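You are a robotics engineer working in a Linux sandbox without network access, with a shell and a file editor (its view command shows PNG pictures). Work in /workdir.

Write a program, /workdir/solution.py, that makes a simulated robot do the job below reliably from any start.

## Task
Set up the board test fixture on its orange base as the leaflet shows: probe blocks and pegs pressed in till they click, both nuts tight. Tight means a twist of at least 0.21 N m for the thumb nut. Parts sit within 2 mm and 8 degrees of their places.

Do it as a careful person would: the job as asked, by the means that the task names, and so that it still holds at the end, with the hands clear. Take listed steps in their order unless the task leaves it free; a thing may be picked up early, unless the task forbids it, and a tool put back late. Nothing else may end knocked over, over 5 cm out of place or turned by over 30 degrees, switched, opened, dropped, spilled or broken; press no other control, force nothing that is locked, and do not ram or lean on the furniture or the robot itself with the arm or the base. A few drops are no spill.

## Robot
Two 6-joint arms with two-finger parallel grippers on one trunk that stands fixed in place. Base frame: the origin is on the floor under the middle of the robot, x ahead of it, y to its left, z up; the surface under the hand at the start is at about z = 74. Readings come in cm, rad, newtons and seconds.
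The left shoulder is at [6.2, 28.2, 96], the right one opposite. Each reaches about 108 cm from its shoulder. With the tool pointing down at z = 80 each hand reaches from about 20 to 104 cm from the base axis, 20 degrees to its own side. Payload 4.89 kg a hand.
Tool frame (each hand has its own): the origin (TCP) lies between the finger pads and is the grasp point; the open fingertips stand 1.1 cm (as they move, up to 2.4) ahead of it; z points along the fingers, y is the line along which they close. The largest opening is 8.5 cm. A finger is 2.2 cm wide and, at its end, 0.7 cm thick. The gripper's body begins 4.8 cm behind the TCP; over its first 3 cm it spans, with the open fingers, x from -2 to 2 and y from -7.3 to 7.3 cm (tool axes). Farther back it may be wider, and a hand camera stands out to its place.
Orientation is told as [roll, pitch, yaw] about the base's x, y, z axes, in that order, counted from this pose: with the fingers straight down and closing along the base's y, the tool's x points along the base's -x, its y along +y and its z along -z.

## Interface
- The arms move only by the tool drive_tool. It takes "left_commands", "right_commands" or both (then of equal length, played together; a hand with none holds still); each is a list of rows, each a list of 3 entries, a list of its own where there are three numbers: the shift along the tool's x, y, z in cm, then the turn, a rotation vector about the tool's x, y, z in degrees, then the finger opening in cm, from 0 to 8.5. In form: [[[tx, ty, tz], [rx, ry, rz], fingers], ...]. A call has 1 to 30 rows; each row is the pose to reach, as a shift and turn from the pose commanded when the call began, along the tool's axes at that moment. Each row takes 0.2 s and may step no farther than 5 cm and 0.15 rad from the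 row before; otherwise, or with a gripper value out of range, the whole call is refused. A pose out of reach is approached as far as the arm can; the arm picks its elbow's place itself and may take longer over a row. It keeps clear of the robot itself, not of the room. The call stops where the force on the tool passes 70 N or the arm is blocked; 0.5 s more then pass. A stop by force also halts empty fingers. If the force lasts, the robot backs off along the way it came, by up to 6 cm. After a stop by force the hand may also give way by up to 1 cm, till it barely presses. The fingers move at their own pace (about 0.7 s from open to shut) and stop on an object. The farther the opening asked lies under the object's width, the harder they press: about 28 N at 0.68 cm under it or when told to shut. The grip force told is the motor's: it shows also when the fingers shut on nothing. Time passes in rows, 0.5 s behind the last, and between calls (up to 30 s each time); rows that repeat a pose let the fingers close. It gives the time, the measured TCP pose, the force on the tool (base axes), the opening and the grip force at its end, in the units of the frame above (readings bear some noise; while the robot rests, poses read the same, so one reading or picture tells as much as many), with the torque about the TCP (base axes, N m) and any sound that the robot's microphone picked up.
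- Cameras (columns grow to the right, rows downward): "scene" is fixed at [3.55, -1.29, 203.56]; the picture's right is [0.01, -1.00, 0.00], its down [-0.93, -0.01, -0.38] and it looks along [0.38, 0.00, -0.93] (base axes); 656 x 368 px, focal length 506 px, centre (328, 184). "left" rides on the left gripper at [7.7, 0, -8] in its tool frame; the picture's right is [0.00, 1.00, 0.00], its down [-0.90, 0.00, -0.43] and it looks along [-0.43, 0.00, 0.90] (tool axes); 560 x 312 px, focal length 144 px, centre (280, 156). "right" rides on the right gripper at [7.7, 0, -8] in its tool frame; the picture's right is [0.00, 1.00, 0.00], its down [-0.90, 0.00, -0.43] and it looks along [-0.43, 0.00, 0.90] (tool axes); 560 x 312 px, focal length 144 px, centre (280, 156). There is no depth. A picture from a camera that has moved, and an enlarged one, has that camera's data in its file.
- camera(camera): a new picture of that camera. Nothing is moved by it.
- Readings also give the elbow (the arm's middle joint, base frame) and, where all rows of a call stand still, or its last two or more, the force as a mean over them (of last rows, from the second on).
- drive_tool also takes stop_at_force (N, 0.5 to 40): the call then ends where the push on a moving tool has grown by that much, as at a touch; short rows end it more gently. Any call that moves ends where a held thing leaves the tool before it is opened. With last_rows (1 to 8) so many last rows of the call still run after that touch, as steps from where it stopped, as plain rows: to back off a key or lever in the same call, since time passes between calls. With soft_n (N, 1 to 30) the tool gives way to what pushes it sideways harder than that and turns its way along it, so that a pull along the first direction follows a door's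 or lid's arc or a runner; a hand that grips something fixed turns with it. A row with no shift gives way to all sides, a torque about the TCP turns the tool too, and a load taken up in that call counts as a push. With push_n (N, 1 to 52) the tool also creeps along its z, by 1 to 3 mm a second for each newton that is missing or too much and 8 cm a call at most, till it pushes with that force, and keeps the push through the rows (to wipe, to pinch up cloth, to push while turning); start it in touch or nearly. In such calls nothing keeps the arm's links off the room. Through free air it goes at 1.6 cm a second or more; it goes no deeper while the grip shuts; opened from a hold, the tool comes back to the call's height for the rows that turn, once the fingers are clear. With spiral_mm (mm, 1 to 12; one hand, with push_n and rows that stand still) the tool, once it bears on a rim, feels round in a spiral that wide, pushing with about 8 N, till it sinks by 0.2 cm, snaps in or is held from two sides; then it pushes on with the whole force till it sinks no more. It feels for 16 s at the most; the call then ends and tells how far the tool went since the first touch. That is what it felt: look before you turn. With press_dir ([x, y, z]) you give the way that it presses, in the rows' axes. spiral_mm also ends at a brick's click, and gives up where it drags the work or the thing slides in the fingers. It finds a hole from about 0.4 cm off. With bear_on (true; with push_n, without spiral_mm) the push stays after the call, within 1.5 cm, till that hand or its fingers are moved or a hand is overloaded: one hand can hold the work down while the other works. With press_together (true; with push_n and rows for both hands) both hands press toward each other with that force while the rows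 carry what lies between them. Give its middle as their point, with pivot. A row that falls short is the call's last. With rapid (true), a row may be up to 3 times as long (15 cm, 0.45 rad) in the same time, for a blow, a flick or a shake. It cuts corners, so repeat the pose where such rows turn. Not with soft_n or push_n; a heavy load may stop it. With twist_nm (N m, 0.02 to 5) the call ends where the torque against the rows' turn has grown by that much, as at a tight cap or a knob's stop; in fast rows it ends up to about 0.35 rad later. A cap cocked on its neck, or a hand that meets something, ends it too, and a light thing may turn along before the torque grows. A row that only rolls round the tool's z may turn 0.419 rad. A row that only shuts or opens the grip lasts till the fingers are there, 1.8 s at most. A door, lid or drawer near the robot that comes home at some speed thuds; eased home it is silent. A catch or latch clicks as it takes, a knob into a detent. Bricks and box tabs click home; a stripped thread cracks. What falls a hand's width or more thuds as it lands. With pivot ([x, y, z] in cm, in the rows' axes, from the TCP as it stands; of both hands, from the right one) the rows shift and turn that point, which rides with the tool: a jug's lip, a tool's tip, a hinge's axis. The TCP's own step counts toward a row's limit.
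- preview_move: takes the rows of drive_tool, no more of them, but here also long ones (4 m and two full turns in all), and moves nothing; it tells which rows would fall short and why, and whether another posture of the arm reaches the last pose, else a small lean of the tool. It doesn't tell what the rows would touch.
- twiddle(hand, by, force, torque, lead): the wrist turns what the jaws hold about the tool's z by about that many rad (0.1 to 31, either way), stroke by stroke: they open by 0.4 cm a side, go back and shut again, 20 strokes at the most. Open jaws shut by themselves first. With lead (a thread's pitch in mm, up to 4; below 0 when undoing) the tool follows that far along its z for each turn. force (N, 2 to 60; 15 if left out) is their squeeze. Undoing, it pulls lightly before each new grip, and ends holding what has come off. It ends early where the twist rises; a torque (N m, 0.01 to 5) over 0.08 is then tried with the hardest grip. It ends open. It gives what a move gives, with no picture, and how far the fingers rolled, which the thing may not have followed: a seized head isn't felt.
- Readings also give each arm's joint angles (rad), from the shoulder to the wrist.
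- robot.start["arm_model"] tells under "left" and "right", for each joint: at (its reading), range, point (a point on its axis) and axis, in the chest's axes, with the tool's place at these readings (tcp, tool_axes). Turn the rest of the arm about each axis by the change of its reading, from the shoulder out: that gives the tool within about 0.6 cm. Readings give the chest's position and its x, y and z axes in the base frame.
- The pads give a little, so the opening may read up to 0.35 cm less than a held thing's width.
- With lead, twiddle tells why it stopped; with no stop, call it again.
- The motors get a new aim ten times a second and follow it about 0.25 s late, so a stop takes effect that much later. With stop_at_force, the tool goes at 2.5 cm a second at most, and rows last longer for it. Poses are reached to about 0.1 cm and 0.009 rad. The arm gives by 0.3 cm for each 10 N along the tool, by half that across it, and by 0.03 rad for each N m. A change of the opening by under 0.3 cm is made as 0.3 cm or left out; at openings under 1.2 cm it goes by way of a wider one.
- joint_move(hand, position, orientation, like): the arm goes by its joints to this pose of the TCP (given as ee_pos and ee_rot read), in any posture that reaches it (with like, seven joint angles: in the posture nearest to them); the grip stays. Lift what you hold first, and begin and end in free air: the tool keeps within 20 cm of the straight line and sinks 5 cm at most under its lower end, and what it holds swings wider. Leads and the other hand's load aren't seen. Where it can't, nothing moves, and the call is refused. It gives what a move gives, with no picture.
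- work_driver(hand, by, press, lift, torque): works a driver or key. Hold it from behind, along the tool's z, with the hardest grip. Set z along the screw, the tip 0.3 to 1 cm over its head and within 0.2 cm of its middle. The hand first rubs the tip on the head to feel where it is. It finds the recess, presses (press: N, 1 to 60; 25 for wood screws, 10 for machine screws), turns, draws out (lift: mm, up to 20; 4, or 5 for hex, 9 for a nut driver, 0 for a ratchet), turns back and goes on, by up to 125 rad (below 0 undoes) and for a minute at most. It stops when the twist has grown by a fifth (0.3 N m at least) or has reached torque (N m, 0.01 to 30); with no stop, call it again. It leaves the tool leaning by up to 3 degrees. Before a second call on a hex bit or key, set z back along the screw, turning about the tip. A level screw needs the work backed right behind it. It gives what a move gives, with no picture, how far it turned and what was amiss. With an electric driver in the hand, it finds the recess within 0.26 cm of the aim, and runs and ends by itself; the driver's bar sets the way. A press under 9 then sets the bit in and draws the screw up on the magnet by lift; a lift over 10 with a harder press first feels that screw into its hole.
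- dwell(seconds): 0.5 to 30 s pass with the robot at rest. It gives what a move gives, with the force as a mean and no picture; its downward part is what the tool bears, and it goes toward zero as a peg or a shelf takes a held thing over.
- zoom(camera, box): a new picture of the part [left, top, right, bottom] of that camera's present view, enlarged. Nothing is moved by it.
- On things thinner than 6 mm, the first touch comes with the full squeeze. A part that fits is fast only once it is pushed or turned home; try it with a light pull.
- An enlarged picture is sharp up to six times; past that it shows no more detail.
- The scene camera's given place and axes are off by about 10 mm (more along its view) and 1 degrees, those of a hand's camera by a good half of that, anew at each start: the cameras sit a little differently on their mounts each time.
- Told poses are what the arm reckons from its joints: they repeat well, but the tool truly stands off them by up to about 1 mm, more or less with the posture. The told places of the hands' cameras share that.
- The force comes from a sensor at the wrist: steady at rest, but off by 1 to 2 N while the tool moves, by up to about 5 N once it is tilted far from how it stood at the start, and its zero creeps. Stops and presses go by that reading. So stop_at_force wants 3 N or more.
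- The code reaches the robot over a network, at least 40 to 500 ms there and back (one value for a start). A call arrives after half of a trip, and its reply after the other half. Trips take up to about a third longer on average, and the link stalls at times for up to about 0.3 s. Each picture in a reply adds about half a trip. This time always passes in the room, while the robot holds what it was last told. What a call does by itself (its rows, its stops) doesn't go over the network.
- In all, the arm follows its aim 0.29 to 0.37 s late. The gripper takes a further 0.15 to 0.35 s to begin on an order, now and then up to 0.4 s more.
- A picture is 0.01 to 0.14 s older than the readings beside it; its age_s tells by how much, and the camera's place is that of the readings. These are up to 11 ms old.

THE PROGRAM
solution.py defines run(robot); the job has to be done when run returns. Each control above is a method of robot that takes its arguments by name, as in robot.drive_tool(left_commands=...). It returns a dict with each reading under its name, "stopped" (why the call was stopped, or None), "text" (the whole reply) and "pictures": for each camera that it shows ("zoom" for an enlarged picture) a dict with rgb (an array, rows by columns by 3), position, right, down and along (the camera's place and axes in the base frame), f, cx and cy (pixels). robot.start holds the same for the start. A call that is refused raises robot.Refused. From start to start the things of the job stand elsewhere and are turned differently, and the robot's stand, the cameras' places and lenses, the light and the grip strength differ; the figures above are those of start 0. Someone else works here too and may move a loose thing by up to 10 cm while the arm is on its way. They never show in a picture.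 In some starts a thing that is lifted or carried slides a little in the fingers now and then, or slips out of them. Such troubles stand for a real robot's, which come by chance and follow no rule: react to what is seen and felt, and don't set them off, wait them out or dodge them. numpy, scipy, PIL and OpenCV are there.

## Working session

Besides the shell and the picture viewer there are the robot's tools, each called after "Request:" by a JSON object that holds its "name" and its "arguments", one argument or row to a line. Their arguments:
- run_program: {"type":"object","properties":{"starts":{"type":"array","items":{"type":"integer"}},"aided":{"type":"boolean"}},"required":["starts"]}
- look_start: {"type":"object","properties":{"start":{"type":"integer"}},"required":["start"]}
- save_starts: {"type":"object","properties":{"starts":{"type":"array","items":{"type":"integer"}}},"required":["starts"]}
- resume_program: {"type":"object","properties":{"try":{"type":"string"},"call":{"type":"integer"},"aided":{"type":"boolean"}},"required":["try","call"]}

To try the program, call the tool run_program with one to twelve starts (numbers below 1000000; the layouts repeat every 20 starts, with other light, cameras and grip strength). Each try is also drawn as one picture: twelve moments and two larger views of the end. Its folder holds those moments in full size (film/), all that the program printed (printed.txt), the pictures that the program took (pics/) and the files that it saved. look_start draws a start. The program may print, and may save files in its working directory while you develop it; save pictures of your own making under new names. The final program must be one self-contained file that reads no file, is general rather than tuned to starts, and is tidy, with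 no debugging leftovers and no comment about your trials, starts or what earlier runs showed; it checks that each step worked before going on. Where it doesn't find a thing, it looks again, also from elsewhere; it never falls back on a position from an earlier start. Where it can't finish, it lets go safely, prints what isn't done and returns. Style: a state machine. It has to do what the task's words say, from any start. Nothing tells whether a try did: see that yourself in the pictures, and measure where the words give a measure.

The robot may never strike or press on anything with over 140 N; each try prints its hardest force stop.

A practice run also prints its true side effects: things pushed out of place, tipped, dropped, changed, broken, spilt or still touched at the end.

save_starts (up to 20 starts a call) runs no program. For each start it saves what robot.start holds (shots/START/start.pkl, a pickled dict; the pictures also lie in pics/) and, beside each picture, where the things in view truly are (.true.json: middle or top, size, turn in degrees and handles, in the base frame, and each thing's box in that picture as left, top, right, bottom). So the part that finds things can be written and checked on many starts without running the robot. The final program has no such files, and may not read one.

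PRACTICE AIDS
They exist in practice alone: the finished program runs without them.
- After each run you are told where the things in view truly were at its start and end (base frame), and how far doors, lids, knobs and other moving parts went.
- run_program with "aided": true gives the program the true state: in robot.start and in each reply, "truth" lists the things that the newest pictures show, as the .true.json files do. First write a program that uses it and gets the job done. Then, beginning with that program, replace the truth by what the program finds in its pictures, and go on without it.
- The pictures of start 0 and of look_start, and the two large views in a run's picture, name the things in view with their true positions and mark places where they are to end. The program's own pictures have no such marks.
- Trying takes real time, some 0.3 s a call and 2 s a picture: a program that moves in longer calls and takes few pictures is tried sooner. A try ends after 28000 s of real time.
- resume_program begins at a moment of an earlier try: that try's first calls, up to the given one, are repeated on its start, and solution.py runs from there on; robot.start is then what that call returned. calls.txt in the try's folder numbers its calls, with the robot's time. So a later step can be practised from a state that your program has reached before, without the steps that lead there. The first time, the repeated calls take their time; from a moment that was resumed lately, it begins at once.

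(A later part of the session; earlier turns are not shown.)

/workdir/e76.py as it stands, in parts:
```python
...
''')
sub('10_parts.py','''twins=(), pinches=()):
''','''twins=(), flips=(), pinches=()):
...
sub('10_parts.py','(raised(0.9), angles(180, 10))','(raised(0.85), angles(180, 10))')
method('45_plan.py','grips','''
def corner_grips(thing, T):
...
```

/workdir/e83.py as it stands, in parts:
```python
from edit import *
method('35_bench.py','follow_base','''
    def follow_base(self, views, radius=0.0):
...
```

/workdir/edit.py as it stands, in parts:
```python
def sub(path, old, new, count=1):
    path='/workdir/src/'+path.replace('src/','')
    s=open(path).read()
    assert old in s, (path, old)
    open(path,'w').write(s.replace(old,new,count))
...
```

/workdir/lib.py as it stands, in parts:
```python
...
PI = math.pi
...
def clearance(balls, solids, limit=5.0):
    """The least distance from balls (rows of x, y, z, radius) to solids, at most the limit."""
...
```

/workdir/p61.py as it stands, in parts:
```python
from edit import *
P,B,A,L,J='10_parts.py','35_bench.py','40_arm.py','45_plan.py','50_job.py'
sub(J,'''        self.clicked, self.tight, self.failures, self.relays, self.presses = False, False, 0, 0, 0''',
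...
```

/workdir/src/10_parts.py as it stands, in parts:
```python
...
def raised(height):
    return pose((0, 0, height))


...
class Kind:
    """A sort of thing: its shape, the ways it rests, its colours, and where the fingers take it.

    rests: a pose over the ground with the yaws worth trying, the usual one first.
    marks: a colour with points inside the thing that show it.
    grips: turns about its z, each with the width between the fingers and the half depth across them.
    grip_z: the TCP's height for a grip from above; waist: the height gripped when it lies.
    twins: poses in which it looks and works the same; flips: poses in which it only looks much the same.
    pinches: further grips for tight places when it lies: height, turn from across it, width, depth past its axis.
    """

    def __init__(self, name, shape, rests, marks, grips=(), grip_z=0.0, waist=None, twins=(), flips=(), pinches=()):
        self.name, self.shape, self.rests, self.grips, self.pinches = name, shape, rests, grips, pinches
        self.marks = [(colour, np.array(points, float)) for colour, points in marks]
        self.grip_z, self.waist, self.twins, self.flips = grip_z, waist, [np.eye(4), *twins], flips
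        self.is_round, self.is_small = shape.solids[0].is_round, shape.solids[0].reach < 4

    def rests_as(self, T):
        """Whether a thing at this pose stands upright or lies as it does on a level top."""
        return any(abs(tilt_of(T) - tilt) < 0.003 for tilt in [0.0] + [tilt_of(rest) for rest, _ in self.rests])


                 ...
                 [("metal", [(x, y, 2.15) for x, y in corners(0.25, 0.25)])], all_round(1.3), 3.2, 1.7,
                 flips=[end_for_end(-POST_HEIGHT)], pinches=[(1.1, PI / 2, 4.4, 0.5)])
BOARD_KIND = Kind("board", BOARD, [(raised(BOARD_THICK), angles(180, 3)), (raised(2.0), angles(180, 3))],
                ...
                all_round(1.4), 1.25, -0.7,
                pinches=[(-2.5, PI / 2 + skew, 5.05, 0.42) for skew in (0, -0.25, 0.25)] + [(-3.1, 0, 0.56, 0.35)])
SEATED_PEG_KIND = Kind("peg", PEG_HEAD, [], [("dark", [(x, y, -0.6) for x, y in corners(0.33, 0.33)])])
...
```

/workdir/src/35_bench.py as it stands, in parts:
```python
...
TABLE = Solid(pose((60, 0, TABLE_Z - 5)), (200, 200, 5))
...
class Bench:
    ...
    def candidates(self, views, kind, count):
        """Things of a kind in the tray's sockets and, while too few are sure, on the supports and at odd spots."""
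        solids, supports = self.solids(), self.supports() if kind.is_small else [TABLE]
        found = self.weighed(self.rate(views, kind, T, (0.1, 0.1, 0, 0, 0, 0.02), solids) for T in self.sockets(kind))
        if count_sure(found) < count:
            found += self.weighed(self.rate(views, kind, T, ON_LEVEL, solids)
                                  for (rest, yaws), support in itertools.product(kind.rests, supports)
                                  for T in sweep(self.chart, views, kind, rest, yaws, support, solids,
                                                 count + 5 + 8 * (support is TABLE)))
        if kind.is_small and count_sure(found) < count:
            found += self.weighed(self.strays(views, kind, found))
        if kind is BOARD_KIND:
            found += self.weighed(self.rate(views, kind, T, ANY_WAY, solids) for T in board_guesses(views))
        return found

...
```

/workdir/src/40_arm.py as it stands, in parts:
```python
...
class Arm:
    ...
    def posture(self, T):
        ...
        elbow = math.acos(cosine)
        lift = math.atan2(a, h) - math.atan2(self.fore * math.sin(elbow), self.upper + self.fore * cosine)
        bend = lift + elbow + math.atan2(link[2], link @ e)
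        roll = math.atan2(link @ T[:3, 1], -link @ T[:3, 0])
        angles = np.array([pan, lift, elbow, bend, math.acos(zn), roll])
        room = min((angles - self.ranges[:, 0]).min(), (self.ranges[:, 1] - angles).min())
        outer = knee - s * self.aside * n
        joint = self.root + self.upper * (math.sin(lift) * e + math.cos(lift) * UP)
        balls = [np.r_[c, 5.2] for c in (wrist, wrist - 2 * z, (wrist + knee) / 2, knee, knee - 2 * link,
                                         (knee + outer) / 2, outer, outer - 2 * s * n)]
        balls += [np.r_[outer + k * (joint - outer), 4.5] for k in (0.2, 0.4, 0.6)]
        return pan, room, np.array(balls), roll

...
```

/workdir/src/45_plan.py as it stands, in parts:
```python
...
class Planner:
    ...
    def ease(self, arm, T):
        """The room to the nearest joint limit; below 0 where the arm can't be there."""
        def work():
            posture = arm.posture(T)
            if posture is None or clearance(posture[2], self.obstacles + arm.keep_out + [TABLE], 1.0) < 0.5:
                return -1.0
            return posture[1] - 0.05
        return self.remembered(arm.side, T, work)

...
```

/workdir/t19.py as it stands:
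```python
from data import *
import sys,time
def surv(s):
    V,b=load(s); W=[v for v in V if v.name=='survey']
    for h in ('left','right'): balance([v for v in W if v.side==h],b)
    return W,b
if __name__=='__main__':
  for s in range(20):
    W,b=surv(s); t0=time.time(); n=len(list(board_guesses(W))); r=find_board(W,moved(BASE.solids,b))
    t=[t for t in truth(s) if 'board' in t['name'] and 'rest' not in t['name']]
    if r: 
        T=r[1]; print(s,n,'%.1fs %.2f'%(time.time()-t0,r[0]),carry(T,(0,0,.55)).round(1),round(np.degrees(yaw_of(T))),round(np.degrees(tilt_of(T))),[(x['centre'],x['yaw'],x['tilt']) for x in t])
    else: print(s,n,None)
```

```bash
cd /workdir && bash p41.sh > /tmp/p41_before.txt; cat > e86.py <<'E'
from edit import *
sub('40_arm.py','''        balls = [np.r_[c, 5.2] for c in (wrist, wrist - 2 * z, (wrist + knee) / 2, knee, knee - 2 * link,
                                         (knee + outer) / 2, outer, outer - 2 * s * n)]
        balls += [np.r_[outer + k * (joint - outer), 4.5] for k in (0.2, 0.4, 0.6)]
''','''        balls = [np.r_[c, 5.2] for c in (wrist, wrist - 2 * z, (wrist + knee) / 2, knee, knee - 2 * link)]
        balls += [np.r_[c, 7.0] for c in ((knee + outer) / 2, outer, outer - 2 * s * n)]
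        balls += [np.r_[outer + k * (joint - outer), 6.0] for k in (0.2, 0.4, 0.6)]
''')
sub('45_plan.py','''        """The room to the nearest joint limit; below 0 where the arm can't be there."""
        def work():
            posture = arm.posture(T)
            if posture is None or clearance(posture[2], self.obstacles + arm.keep_out + [TABLE], 1.0) < 0.5:
                return -1.0
            return posture[1] - 0.05
''','''        """The room to the nearest joint limit, or less near an obstacle; below 0 where the arm can't be there."""
        def work():
            posture = arm.posture(T)
            if posture is None or clearance(posture[2], arm.keep_out, 0.5) < 0:
                return -1.0
            room = clearance(posture[2], self.obstacles + [TABLE], 4.0) - 0.5
            return -1.0 if room < 0 else min(posture[1] - 0.05, 0.1 * room)
''')
# parts that land on end
sub('10_parts.py','''    pinches: further grips''','''    perches: further rests, too shaky to lay it in, that it may land in.
    pinches: further grips''')
sub('10_parts.py','''twins=(), flips=(), pinches=()):
        self.name, self.shape, self.rests, self.grips, self.pinches = name, shape, rests, grips, pinches
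''','''twins=(), flips=(),
                 pinches=(), perches=()):
        self.name, self.shape, self.grips, self.pinches = name, shape, grips, pinches
        self.rests, self.stances = rests, [*rests, *perches]
''')
sub('10_parts.py','''pinches=[(1.1, PI / 2, 4.4, 0.5)])''','''pinches=[(1.1, PI / 2, 4.4, 0.5)],
                 perches=[(raised(1.15), [0])])''')
sub('10_parts.py','''[(-3.1, 0, 0.56, 0.35)])''','''[(-3.1, 0, 0.56, 0.35)],
                perches=[(raised(5.0), [0])])''')
sub('35_bench.py','itertools.product(kind.rests, supports)','itertools.product(kind.stances, supports)')
E
python e86.py && python build.py dev.py && bash p41.sh > /tmp/p41_after.txt; cat /tmp/p41_before.txt; echo; cat /tmp/p41_after.txt; cat t20.py t65.py
```

```text
0 15s pegL45 pegR45 pegL75:0.45>relay pegL45 pegL90>relay pegL45
1 13s pegL180/5.0:0.45>EARLY pegL45 pegL60 pegL60 pegL75:0.45>relay pegL45
2 11s pegL45 pegL45 pegR60 pegL105:0.59>relay pegL45
3 14s pegL45 pegL45 pegR90>relay pegL45 pegL105>relay pegL45
4 13s sleR45 pegL45 pegL45 pegL45 pegL90>relay pegL45
5 11s pegL45 pegL45 pegL60 pegL180/5.0>relay pegR30
6 11s pegL45 pegL45 pegL60 pegL90>relay pegL30
7 16s (bold) pegR223/5.0:0.49>EARLY pegL45 pegL60 pegL105>relay pegL45 pegL203/0.6:0.46>relay pegR45
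8 14s pegL45 pegR45 pegR90:0.37>relay pegR45 pegR105:0.38>relay pegR45
9 14s pegL45 pegL60 pegL60>relay pegL45 pegL90>relay pegL45
10 12s pegL45 pegL60 pegL60 pegL203/5.0:0.52>relay pegL45
11 20s pegL45 pegL90>relay pegL45 pegL90>relay pegL30 pegL75:0.40>relay pegL45
12 12s (bold) nutR0:0.24 nutR0:0.24 pegR45 pegL60 pegL60 pegL135:0.57>relay pegL30
13 14s sleR45:0.36 pegL45 pegL45 pegR60>relay pegR45:0.58 pegL75>relay pegR45
14 11s pegL45 pegL45 pegR45 pegL60
15 10s pegR45 pegL45 pegL60 pegL75>relay pegL45
16 13s pegL45 pegR60:0.42 pegR60>relay pegR45 pegL180/0.6>relay pegL45
17 11s pegL45 pegR30 pegL45 pegL60>relay pegL45
18 18s pegL60:0.40 pegL75>relay pegL45 pegR75>relay pegR45:0.48 pegL105:0.52>relay pegL45
19 10s sleR45 pegL45 pegL60 pegR60:0.35 pegL180/5.0>relay pegL30

0 14s pegL45 pegR45 pegL75:0.45>relay pegL45 pegL105>relay pegR45
1 12s pegL180/5.0:0.45>EARLY pegL45 pegL60 pegL60 pegL75:0.45>relay pegL45
2 11s pegL45 pegL45 pegR60 pegL105:0.59>relay pegL45
3 13s pegL45 pegL45 pegR90>relay pegR60 pegL105>relay pegL45
4 12s sleR45 pegL45 pegL45 pegL45 pegL90>relay pegL45
5 10s pegL45 pegL45 pegL60 pegL180/5.0>relay pegR30
6 11s pegL45 pegL45 pegL60 pegL90>relay pegL30
7 16s (bold) pegR223/5.0:0.49>EARLY pegL45 pegL60 pegL105>relay pegL45 pegL203/0.6:0.46>relay pegR45
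8 14s pegL45 pegR45 pegR90:0.37>relay pegR45 pegR105:0.38>relay pegR45
9 14s pegL45 pegL60 pegL60>relay pegL60 pegL90>relay pegL45
10 12s pegL45 pegL60 pegL60 pegL203/5.0:0.52>relay pegL45
11 18s pegL45 pegL90>relay pegR45 pegL90>relay pegL45 pegL75:0.40>relay pegL45
12 14s (bold) nutR0:0.24 nutR0:0.24 pegR45 pegL60 pegL90>relay pegL60 pegL135:0.57>relay pegL45:0.54
13 14s sleR45:0.36 pegL45 pegL60 pegL60>relay pegR45 pegL75>relay pegR45
14 15s pegL45 pegR45 pegR90>relay pegR60 pegL75>relay pegR45
15 10s pegR45 pegL45 pegL60 pegL90:0.43>relay pegL45
16 13s pegL45 pegR60:0.42 pegR60>relay pegR45 pegL180/0.6>relay pegL45
17 11s pegL45 pegL45 pegR30 pegL75>relay pegL45
18 20s pegL60:0.40 pegL75>relay pegL45 pegR75>relay pegR45:0.48 pegL105:0.52>relay pegL45
19 11s sleR45 pegL45 pegL60 pegR60:0.35 pegL180/5.0>relay pegL45
from t19 import *
import lib
COUNTS={**{k:1 for k in BLOCK_KINDS.values()},POST_KIND:4,BOARD_KIND:1,SLEEVE_KIND:2,BRIDGE_KIND:1,NUT_KIND:2,PEG_KIND:4}
def plan_image(B,W,txt=''):
    ch=B.chart; col,_=ch.mosaic(W,74.0,[]); im=np.clip(col*120,0,255).astype(np.uint8).copy()
    def poly(s,c): 
        P=s.corners(); cv2.polylines(im,[cv2.convexHull(ch.cells(P)[:,::-1].astype(np.int32))],True,c,1)
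    for s in B.solids(): poly(s,(255,0,255))
    for s in B.tall+B.low: poly(s,(255,255,0))
    for p in B.free_spots: cv2.circle(im,tuple(int(x) for x in ch.cells(p)[::-1]),1,(0,255,0),-1)
    im=im[::-1,::-1].copy(); cv2.putText(im,txt,(3,22),0,0.8,(255,255,0),2); return im
if __name__=='__main__':
  ims=[]
  for s in map(int,sys.argv[1:]):
    W,b=surv(s); B=Bench(b); t0=time.time()
    rej={}
    acc=B.accept
    def accept(c,counts):
        acc(c,counts)
        for t in c:
            if not any(o.kind is t.kind and norm(o.middle-t.middle)<1.5 for o in B.loose): rej[t.kind.name]=max(rej.get(t.kind.name,0),t.score)
    B.accept=accept
    B.take_stock(W,COUNTS); dt=time.time()-t0
    tr=truth(s)
    out=[]
    for k in [TRAY_KIND,PLATE_KIND]+list(COUNTS):
        T=B.all_of(k); C=[np.array(t['centre']) for t in tr if k.name.split()[-1] in t['name'] and k.name.split()[0] in t['name']]
        miss=sum(not any(norm((t.middle-c)[:2])<0.5 for t in T) for c in C)
        out.append(k.name[:3]+' '+','.join('%02d'%(100*t.score) for t in T)+'/%02d'%(100*rej.get(k.name,0))+('!MISS' if miss or len(T)<COUNTS.get(k,1) else ''))
    print(s,'%.0fs'%dt,' '.join(out),flush=True)
    ims.append(plan_image(B,W,str(s))); pickle.dump(dict(base=B.base,loose=[(t.kind.name,t.T,t.score) for t in B.loose],clutter=[(c.T,c.half) for c in B.tall+B.low],free=B.free_spots),open(f'data/b{s}.pkl','wb'))
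  mont(ims,'v/a.png' if int(sys.argv[1])>=10 else 'v/b.png',5,0.46)
from ana import *
from held import tname
import time
D=pickle.load(open('data/drops.pkl','rb'))
COUNTS=collections.Counter(s.kind for s in leaflet_steps())
def stock(e):
    V=[view(d) for d in e['views']]; b=bench(e['views'][0]); kind=KINDS[e['kind']]
    counts=COUNTS-collections.Counter(t.kind for t in b.fitted)
    b.loose=[t for t in b.loose if t.kind in (TRAY_KIND,PLATE_KIND,BRIDGE_KIND,BOARD_KIND)]
    return V,b,kind,counts
if __name__=='__main__':
  D=[e for e in D if len(sys.argv)<3 or any(k in e['kind'] or k==e['run'] for k in sys.argv[2].split(','))]
  sel=D[int(sys.argv[1])::2] if sys.argv[1] in '01' else [e for e in D if f"{e['run']}:{e['n']}" in sys.argv[1:]]
  for e in sel:
    V,b,kind,counts=stock(e); t0=time.time()
    b.map_clutter(V); c=b.candidates(V,kind,counts[kind]); b.accept(c,counts)
    tr=[t for t in e['truth'] if t['name']==tname(kind.name) and not any(norm(carry(b.base,f.middle)-t['centre'])<.5 for f in b.fitted)]
    out=[]
    for th in b.all_of(kind):
        t=min(tr,key=lambda t:norm(t['centre']-th.middle)) if tr else None
        ok=t is not None and norm(t['centre']-th.middle)<1.5
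        if ok: tr=[x for x in tr if x is not t]
        out.append(f"{th.score:.2f}"+(f"(e{norm(t['centre']-th.middle):.1f} t{np.degrees(tilt_of(th.T)):.0f}/{t['tilt']})" if ok else f"?{th.middle.round(0)}"))
    rej=[t for t in c if not any(norm(o.middle-t.middle)<1.5 for o in b.all_of(kind))]; rej=max(rej,key=lambda t:t.score) if rej else None
    print(e['run'],e['n'],kind.name,'%.0fs'%(time.time()-t0),' '.join(out),'MISSED' if tr else '',[t['centre'] for t in tr] or '',rej and f"next {rej.score:.2f} {rej.middle.round(0)}",flush=True)
```

```bash
cd /workdir && ls && wc -l src/*.py
```

```text
ana.py
build.py
cal004.pkl
crop.py
data
data.py
dbg.py
dev.py
drops.sh
e1.py
e2.py
e70.py
e71.py
e72.py
e73.py
e74.py
e75.py
e76.py
e80.py
e81.py
e82.py
e83.py
e84.py
e85.py
e86.py
edit.py
explib.py
held.py
hook_drop.py
lib.py
log.txt
meas.py
mont.py
p41.sh
p60.py
p61.py
pics
runs
sh.py
shots
show.py
solution.py
src
src_bak6
src_bak7
src_bak8
start0
story.sh
summ.sh
t1.py
t10.py
t11.py
t12.py
t13.py
t14.py
t15.py
t16.py
t17.py
t18.py
t19.py
t2.py
t20.py
t21.py
t22.py
t23.py
t24.py
t25.py
t26.py
t27.py
t3.py
t30.py
t31.py
t4.py
t40.py
t41.py
t42.py
t43.py
t44.py
t45.py
t46.py
t5.py
t50.py
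t51.py
t52.py
t53.py
t54.py
t55.py
t56.py
t57.py
t58.py
t6.py
t60.py
t61.py
t62.py
t63.py
t64.py
t65.py
t66.py
t67.py
t68.py
t69.py
t7.py
t70.py
t71.py
t72.py
t73.py
t74.py
t75.py
t76.py
t77.py
t78.py
t79.py
t8.py
t80.py
t81.py
t82.py
t83.py
t84.py
t85.py
t86.py
t87.py
t88.py
t89.py
t9.py
t90.py
t91.py
two.sh
v
x1.py
x10.py
x2.py
x3.py
x4.py
x5.py
x6.py
x7.py
x8.py
x9.py
   178 src/00_head.py
   210 src/10_parts.py
   213 src/20_vision.py
   257 src/30_find.py
   298 src/35_bench.py
   226 src/40_arm.py
   202 src/45_plan.py
   521 src/50_job.py
  2105 total
```

```bash
cd /workdir && cat ana.py && cat t20.py && cat two.sh && cat t65.py
```

```text
import sys,pickle,glob,numpy as np,cv2
from lib import *
from mont import mont
np.set_printoptions(precision=2,suppress=True,linewidth=190)
KINDS = {k.name: k for k in [BASE_KIND, TRAY_KIND, PLATE_KIND, POST_KIND, BOARD_KIND, SLEEVE_KIND, BRIDGE_KIND, NUT_KIND, PEG_KIND, *BLOCK_KINDS.values()]}
def folder(r): return sorted(glob.glob(f"runs/{int(str(r).split(chr(95))[0]):03d}_start"+(str(r).split(chr(95))[1] if chr(95) in str(r) else "*")))[0]
def pics(r): return pickle.load(open(folder(r)+'/log.pkl','rb'))
def calls(r): return pickle.load(open(folder(r)+'/calls.pkl','rb'))
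def P(T): return f"{T[:3,3]} yaw {np.degrees(yaw_of(T)):.1f} tilt {np.degrees(tilt_of(T)):.1f}"
def view(d,lens=None,load=True):
    if lens is None:
        l=Lens(); l.offset=d['offset']; l.gains=d['gains']
    else: l=lens[d['side']]
    T=d['told']; v=View(dict(rgb=cv2.imdecode(d['jpg'],1),position=T[:3,3],right=T[:3,0],down=T[:3,1],along=T[:3,2],f=d['f'],cx=d['centre'][0],cy=d['centre'][1]),l)
    v.tool=d['tool']; s=hand_solids(d['width'])
    if d['load'] and load: s=s+Thing(KINDS[d['load'][0]],d['load'][1]).solids
    v.screens=moved(s,d['tool']); v.name=d['name']; v.side=d['side']; return v
def bench(d):
    b=Bench(d['base']); b.fitted=[Thing(KINDS[n],T) for n,T in d['fitted']]; b.loose=[Thing(KINDS[n],T) for n,T in d['loose']]; return b
def draw(v,items=(),sc=1,txt=None,solids=()):
    im=cv2.resize(np.ascontiguousarray(v.rgb),None,fx=sc,fy=sc,interpolation=cv2.INTER_CUBIC)
    for sh,T in items:
        Pp,_=v.outline(sh,T,solids)
        for u in v.project(Pp): cv2.circle(im,(int(u[0]*sc),int(u[1]*sc)),1,(255,0,255),-1)
    cv2.putText(im,txt or getattr(v,'name',''),(3,12),0,0.45,(255,255,0),1)
    return im
from t19 import *
import lib
COUNTS={**{k:1 for k in BLOCK_KINDS.values()},POST_KIND:4,BOARD_KIND:1,SLEEVE_KIND:2,BRIDGE_KIND:1,NUT_KIND:2,PEG_KIND:4}
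def plan_image(B,W,txt=''):
    ch=B.chart; col,_=ch.mosaic(W,74.0,[]); im=np.clip(col*120,0,255).astype(np.uint8).copy()
    def poly(s,c): 
        P=s.corners(); cv2.polylines(im,[cv2.convexHull(ch.cells(P)[:,::-1].astype(np.int32))],True,c,1)
    for s in B.solids(): poly(s,(255,0,255))
    for s in B.tall+B.low: poly(s,(255,255,0))
    for p in B.free_spots: cv2.circle(im,tuple(int(x) for x in ch.cells(p)[::-1]),1,(0,255,0),-1)
    im=im[::-1,::-1].copy(); cv2.putText(im,txt,(3,22),0,0.8,(255,255,0),2); return im
if __name__=='__main__':
  ims=[]
  for s in map(int,sys.argv[1:]):
    W,b=surv(s); B=Bench(b); t0=time.time()
    rej={}
    acc=B.accept
    def accept(c,counts):
        acc(c,counts)
        for t in c:
            if not any(o.kind is t.kind and norm(o.middle-t.middle)<1.5 for o in B.loose): rej[t.kind.name]=max(rej.get(t.kind.name,0),t.score)
    B.accept=accept
    B.take_stock(W,COUNTS); dt=time.time()-t0
    tr=truth(s)
    out=[]
    for k in [TRAY_KIND,PLATE_KIND]+list(COUNTS):
        T=B.all_of(k); C=[np.array(t['centre']) for t in tr if k.name.split()[-1] in t['name'] and k.name.split()[0] in t['name']]
        miss=sum(not any(norm((t.middle-c)[:2])<0.5 for t in T) for c in C)
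        out.append(k.name[:3]+' '+','.join('%02d'%(100*t.score) for t in T)+'/%02d'%(100*rej.get(k.name,0))+('!MISS' if miss or len(T)<COUNTS.get(k,1) else ''))
    print(s,'%.0fs'%dt,' '.join(out),flush=True)
    ims.append(plan_image(B,W,str(s))); pickle.dump(dict(base=B.base,loose=[(t.kind.name,t.T,t.score) for t in B.loose],clutter=[(c.T,c.half) for c in B.tall+B.low],free=B.free_spots),open(f'data/b{s}.pkl','wb'))
  mont(ims,'v/a.png' if int(sys.argv[1])>=10 else 'v/b.png',5,0.46)
(OMP_NUM_THREADS=1 python $1 0 $2 > /tmp/a.txt 2>&1 & OMP_NUM_THREADS=1 python $1 1 $2 > /tmp/b.txt 2>&1; wait); cat /tmp/a.txt /tmp/b.txt
from ana import *
from held import tname
import time
D=pickle.load(open('data/drops.pkl','rb'))
COUNTS=collections.Counter(s.kind for s in leaflet_steps())
def stock(e):
    V=[view(d) for d in e['views']]; b=bench(e['views'][0]); kind=KINDS[e['kind']]
    counts=COUNTS-collections.Counter(t.kind for t in b.fitted)
    b.loose=[t for t in b.loose if t.kind in (TRAY_KIND,PLATE_KIND,BRIDGE_KIND,BOARD_KIND)]
    return V,b,kind,counts
if __name__=='__main__':
  D=[e for e in D if len(sys.argv)<3 or any(k in e['kind'] or k==e['run'] for k in sys.argv[2].split(','))]
  sel=D[int(sys.argv[1])::2] if sys.argv[1] in '01' else [e for e in D if f"{e['run']}:{e['n']}" in sys.argv[1:]]
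  for e in sel:
    V,b,kind,counts=stock(e); t0=time.time()
    b.map_clutter(V); c=b.candidates(V,kind,counts[kind]); b.accept(c,counts)
    tr=[t for t in e['truth'] if t['name']==tname(kind.name) and not any(norm(carry(b.base,f.middle)-t['centre'])<.5 for f in b.fitted)]
    out=[]
    for th in b.all_of(kind):
        t=min(tr,key=lambda t:norm(t['centre']-th.middle)) if tr else None
        ok=t is not None and norm(t['centre']-th.middle)<1.5
        if ok: tr=[x for x in tr if x is not t]
        out.append(f"{th.score:.2f}"+(f"(e{norm(t['centre']-th.middle):.1f} t{np.degrees(tilt_of(th.T)):.0f}/{t['tilt']})" if ok else f"?{th.middle.round(0)}"))
    rej=[t for t in c if not any(norm(o.middle-t.middle)<1.5 for o in b.all_of(kind))]; rej=max(rej,key=lambda t:t.score) if rej else None
    print(e['run'],e['n'],kind.name,'%.0fs'%(time.time()-t0),' '.join(out),'MISSED' if tr else '',[t['centre'] for t in tr] or '',rej and f"next {rej.score:.2f} {rej.middle.round(0)}",flush=True)
```

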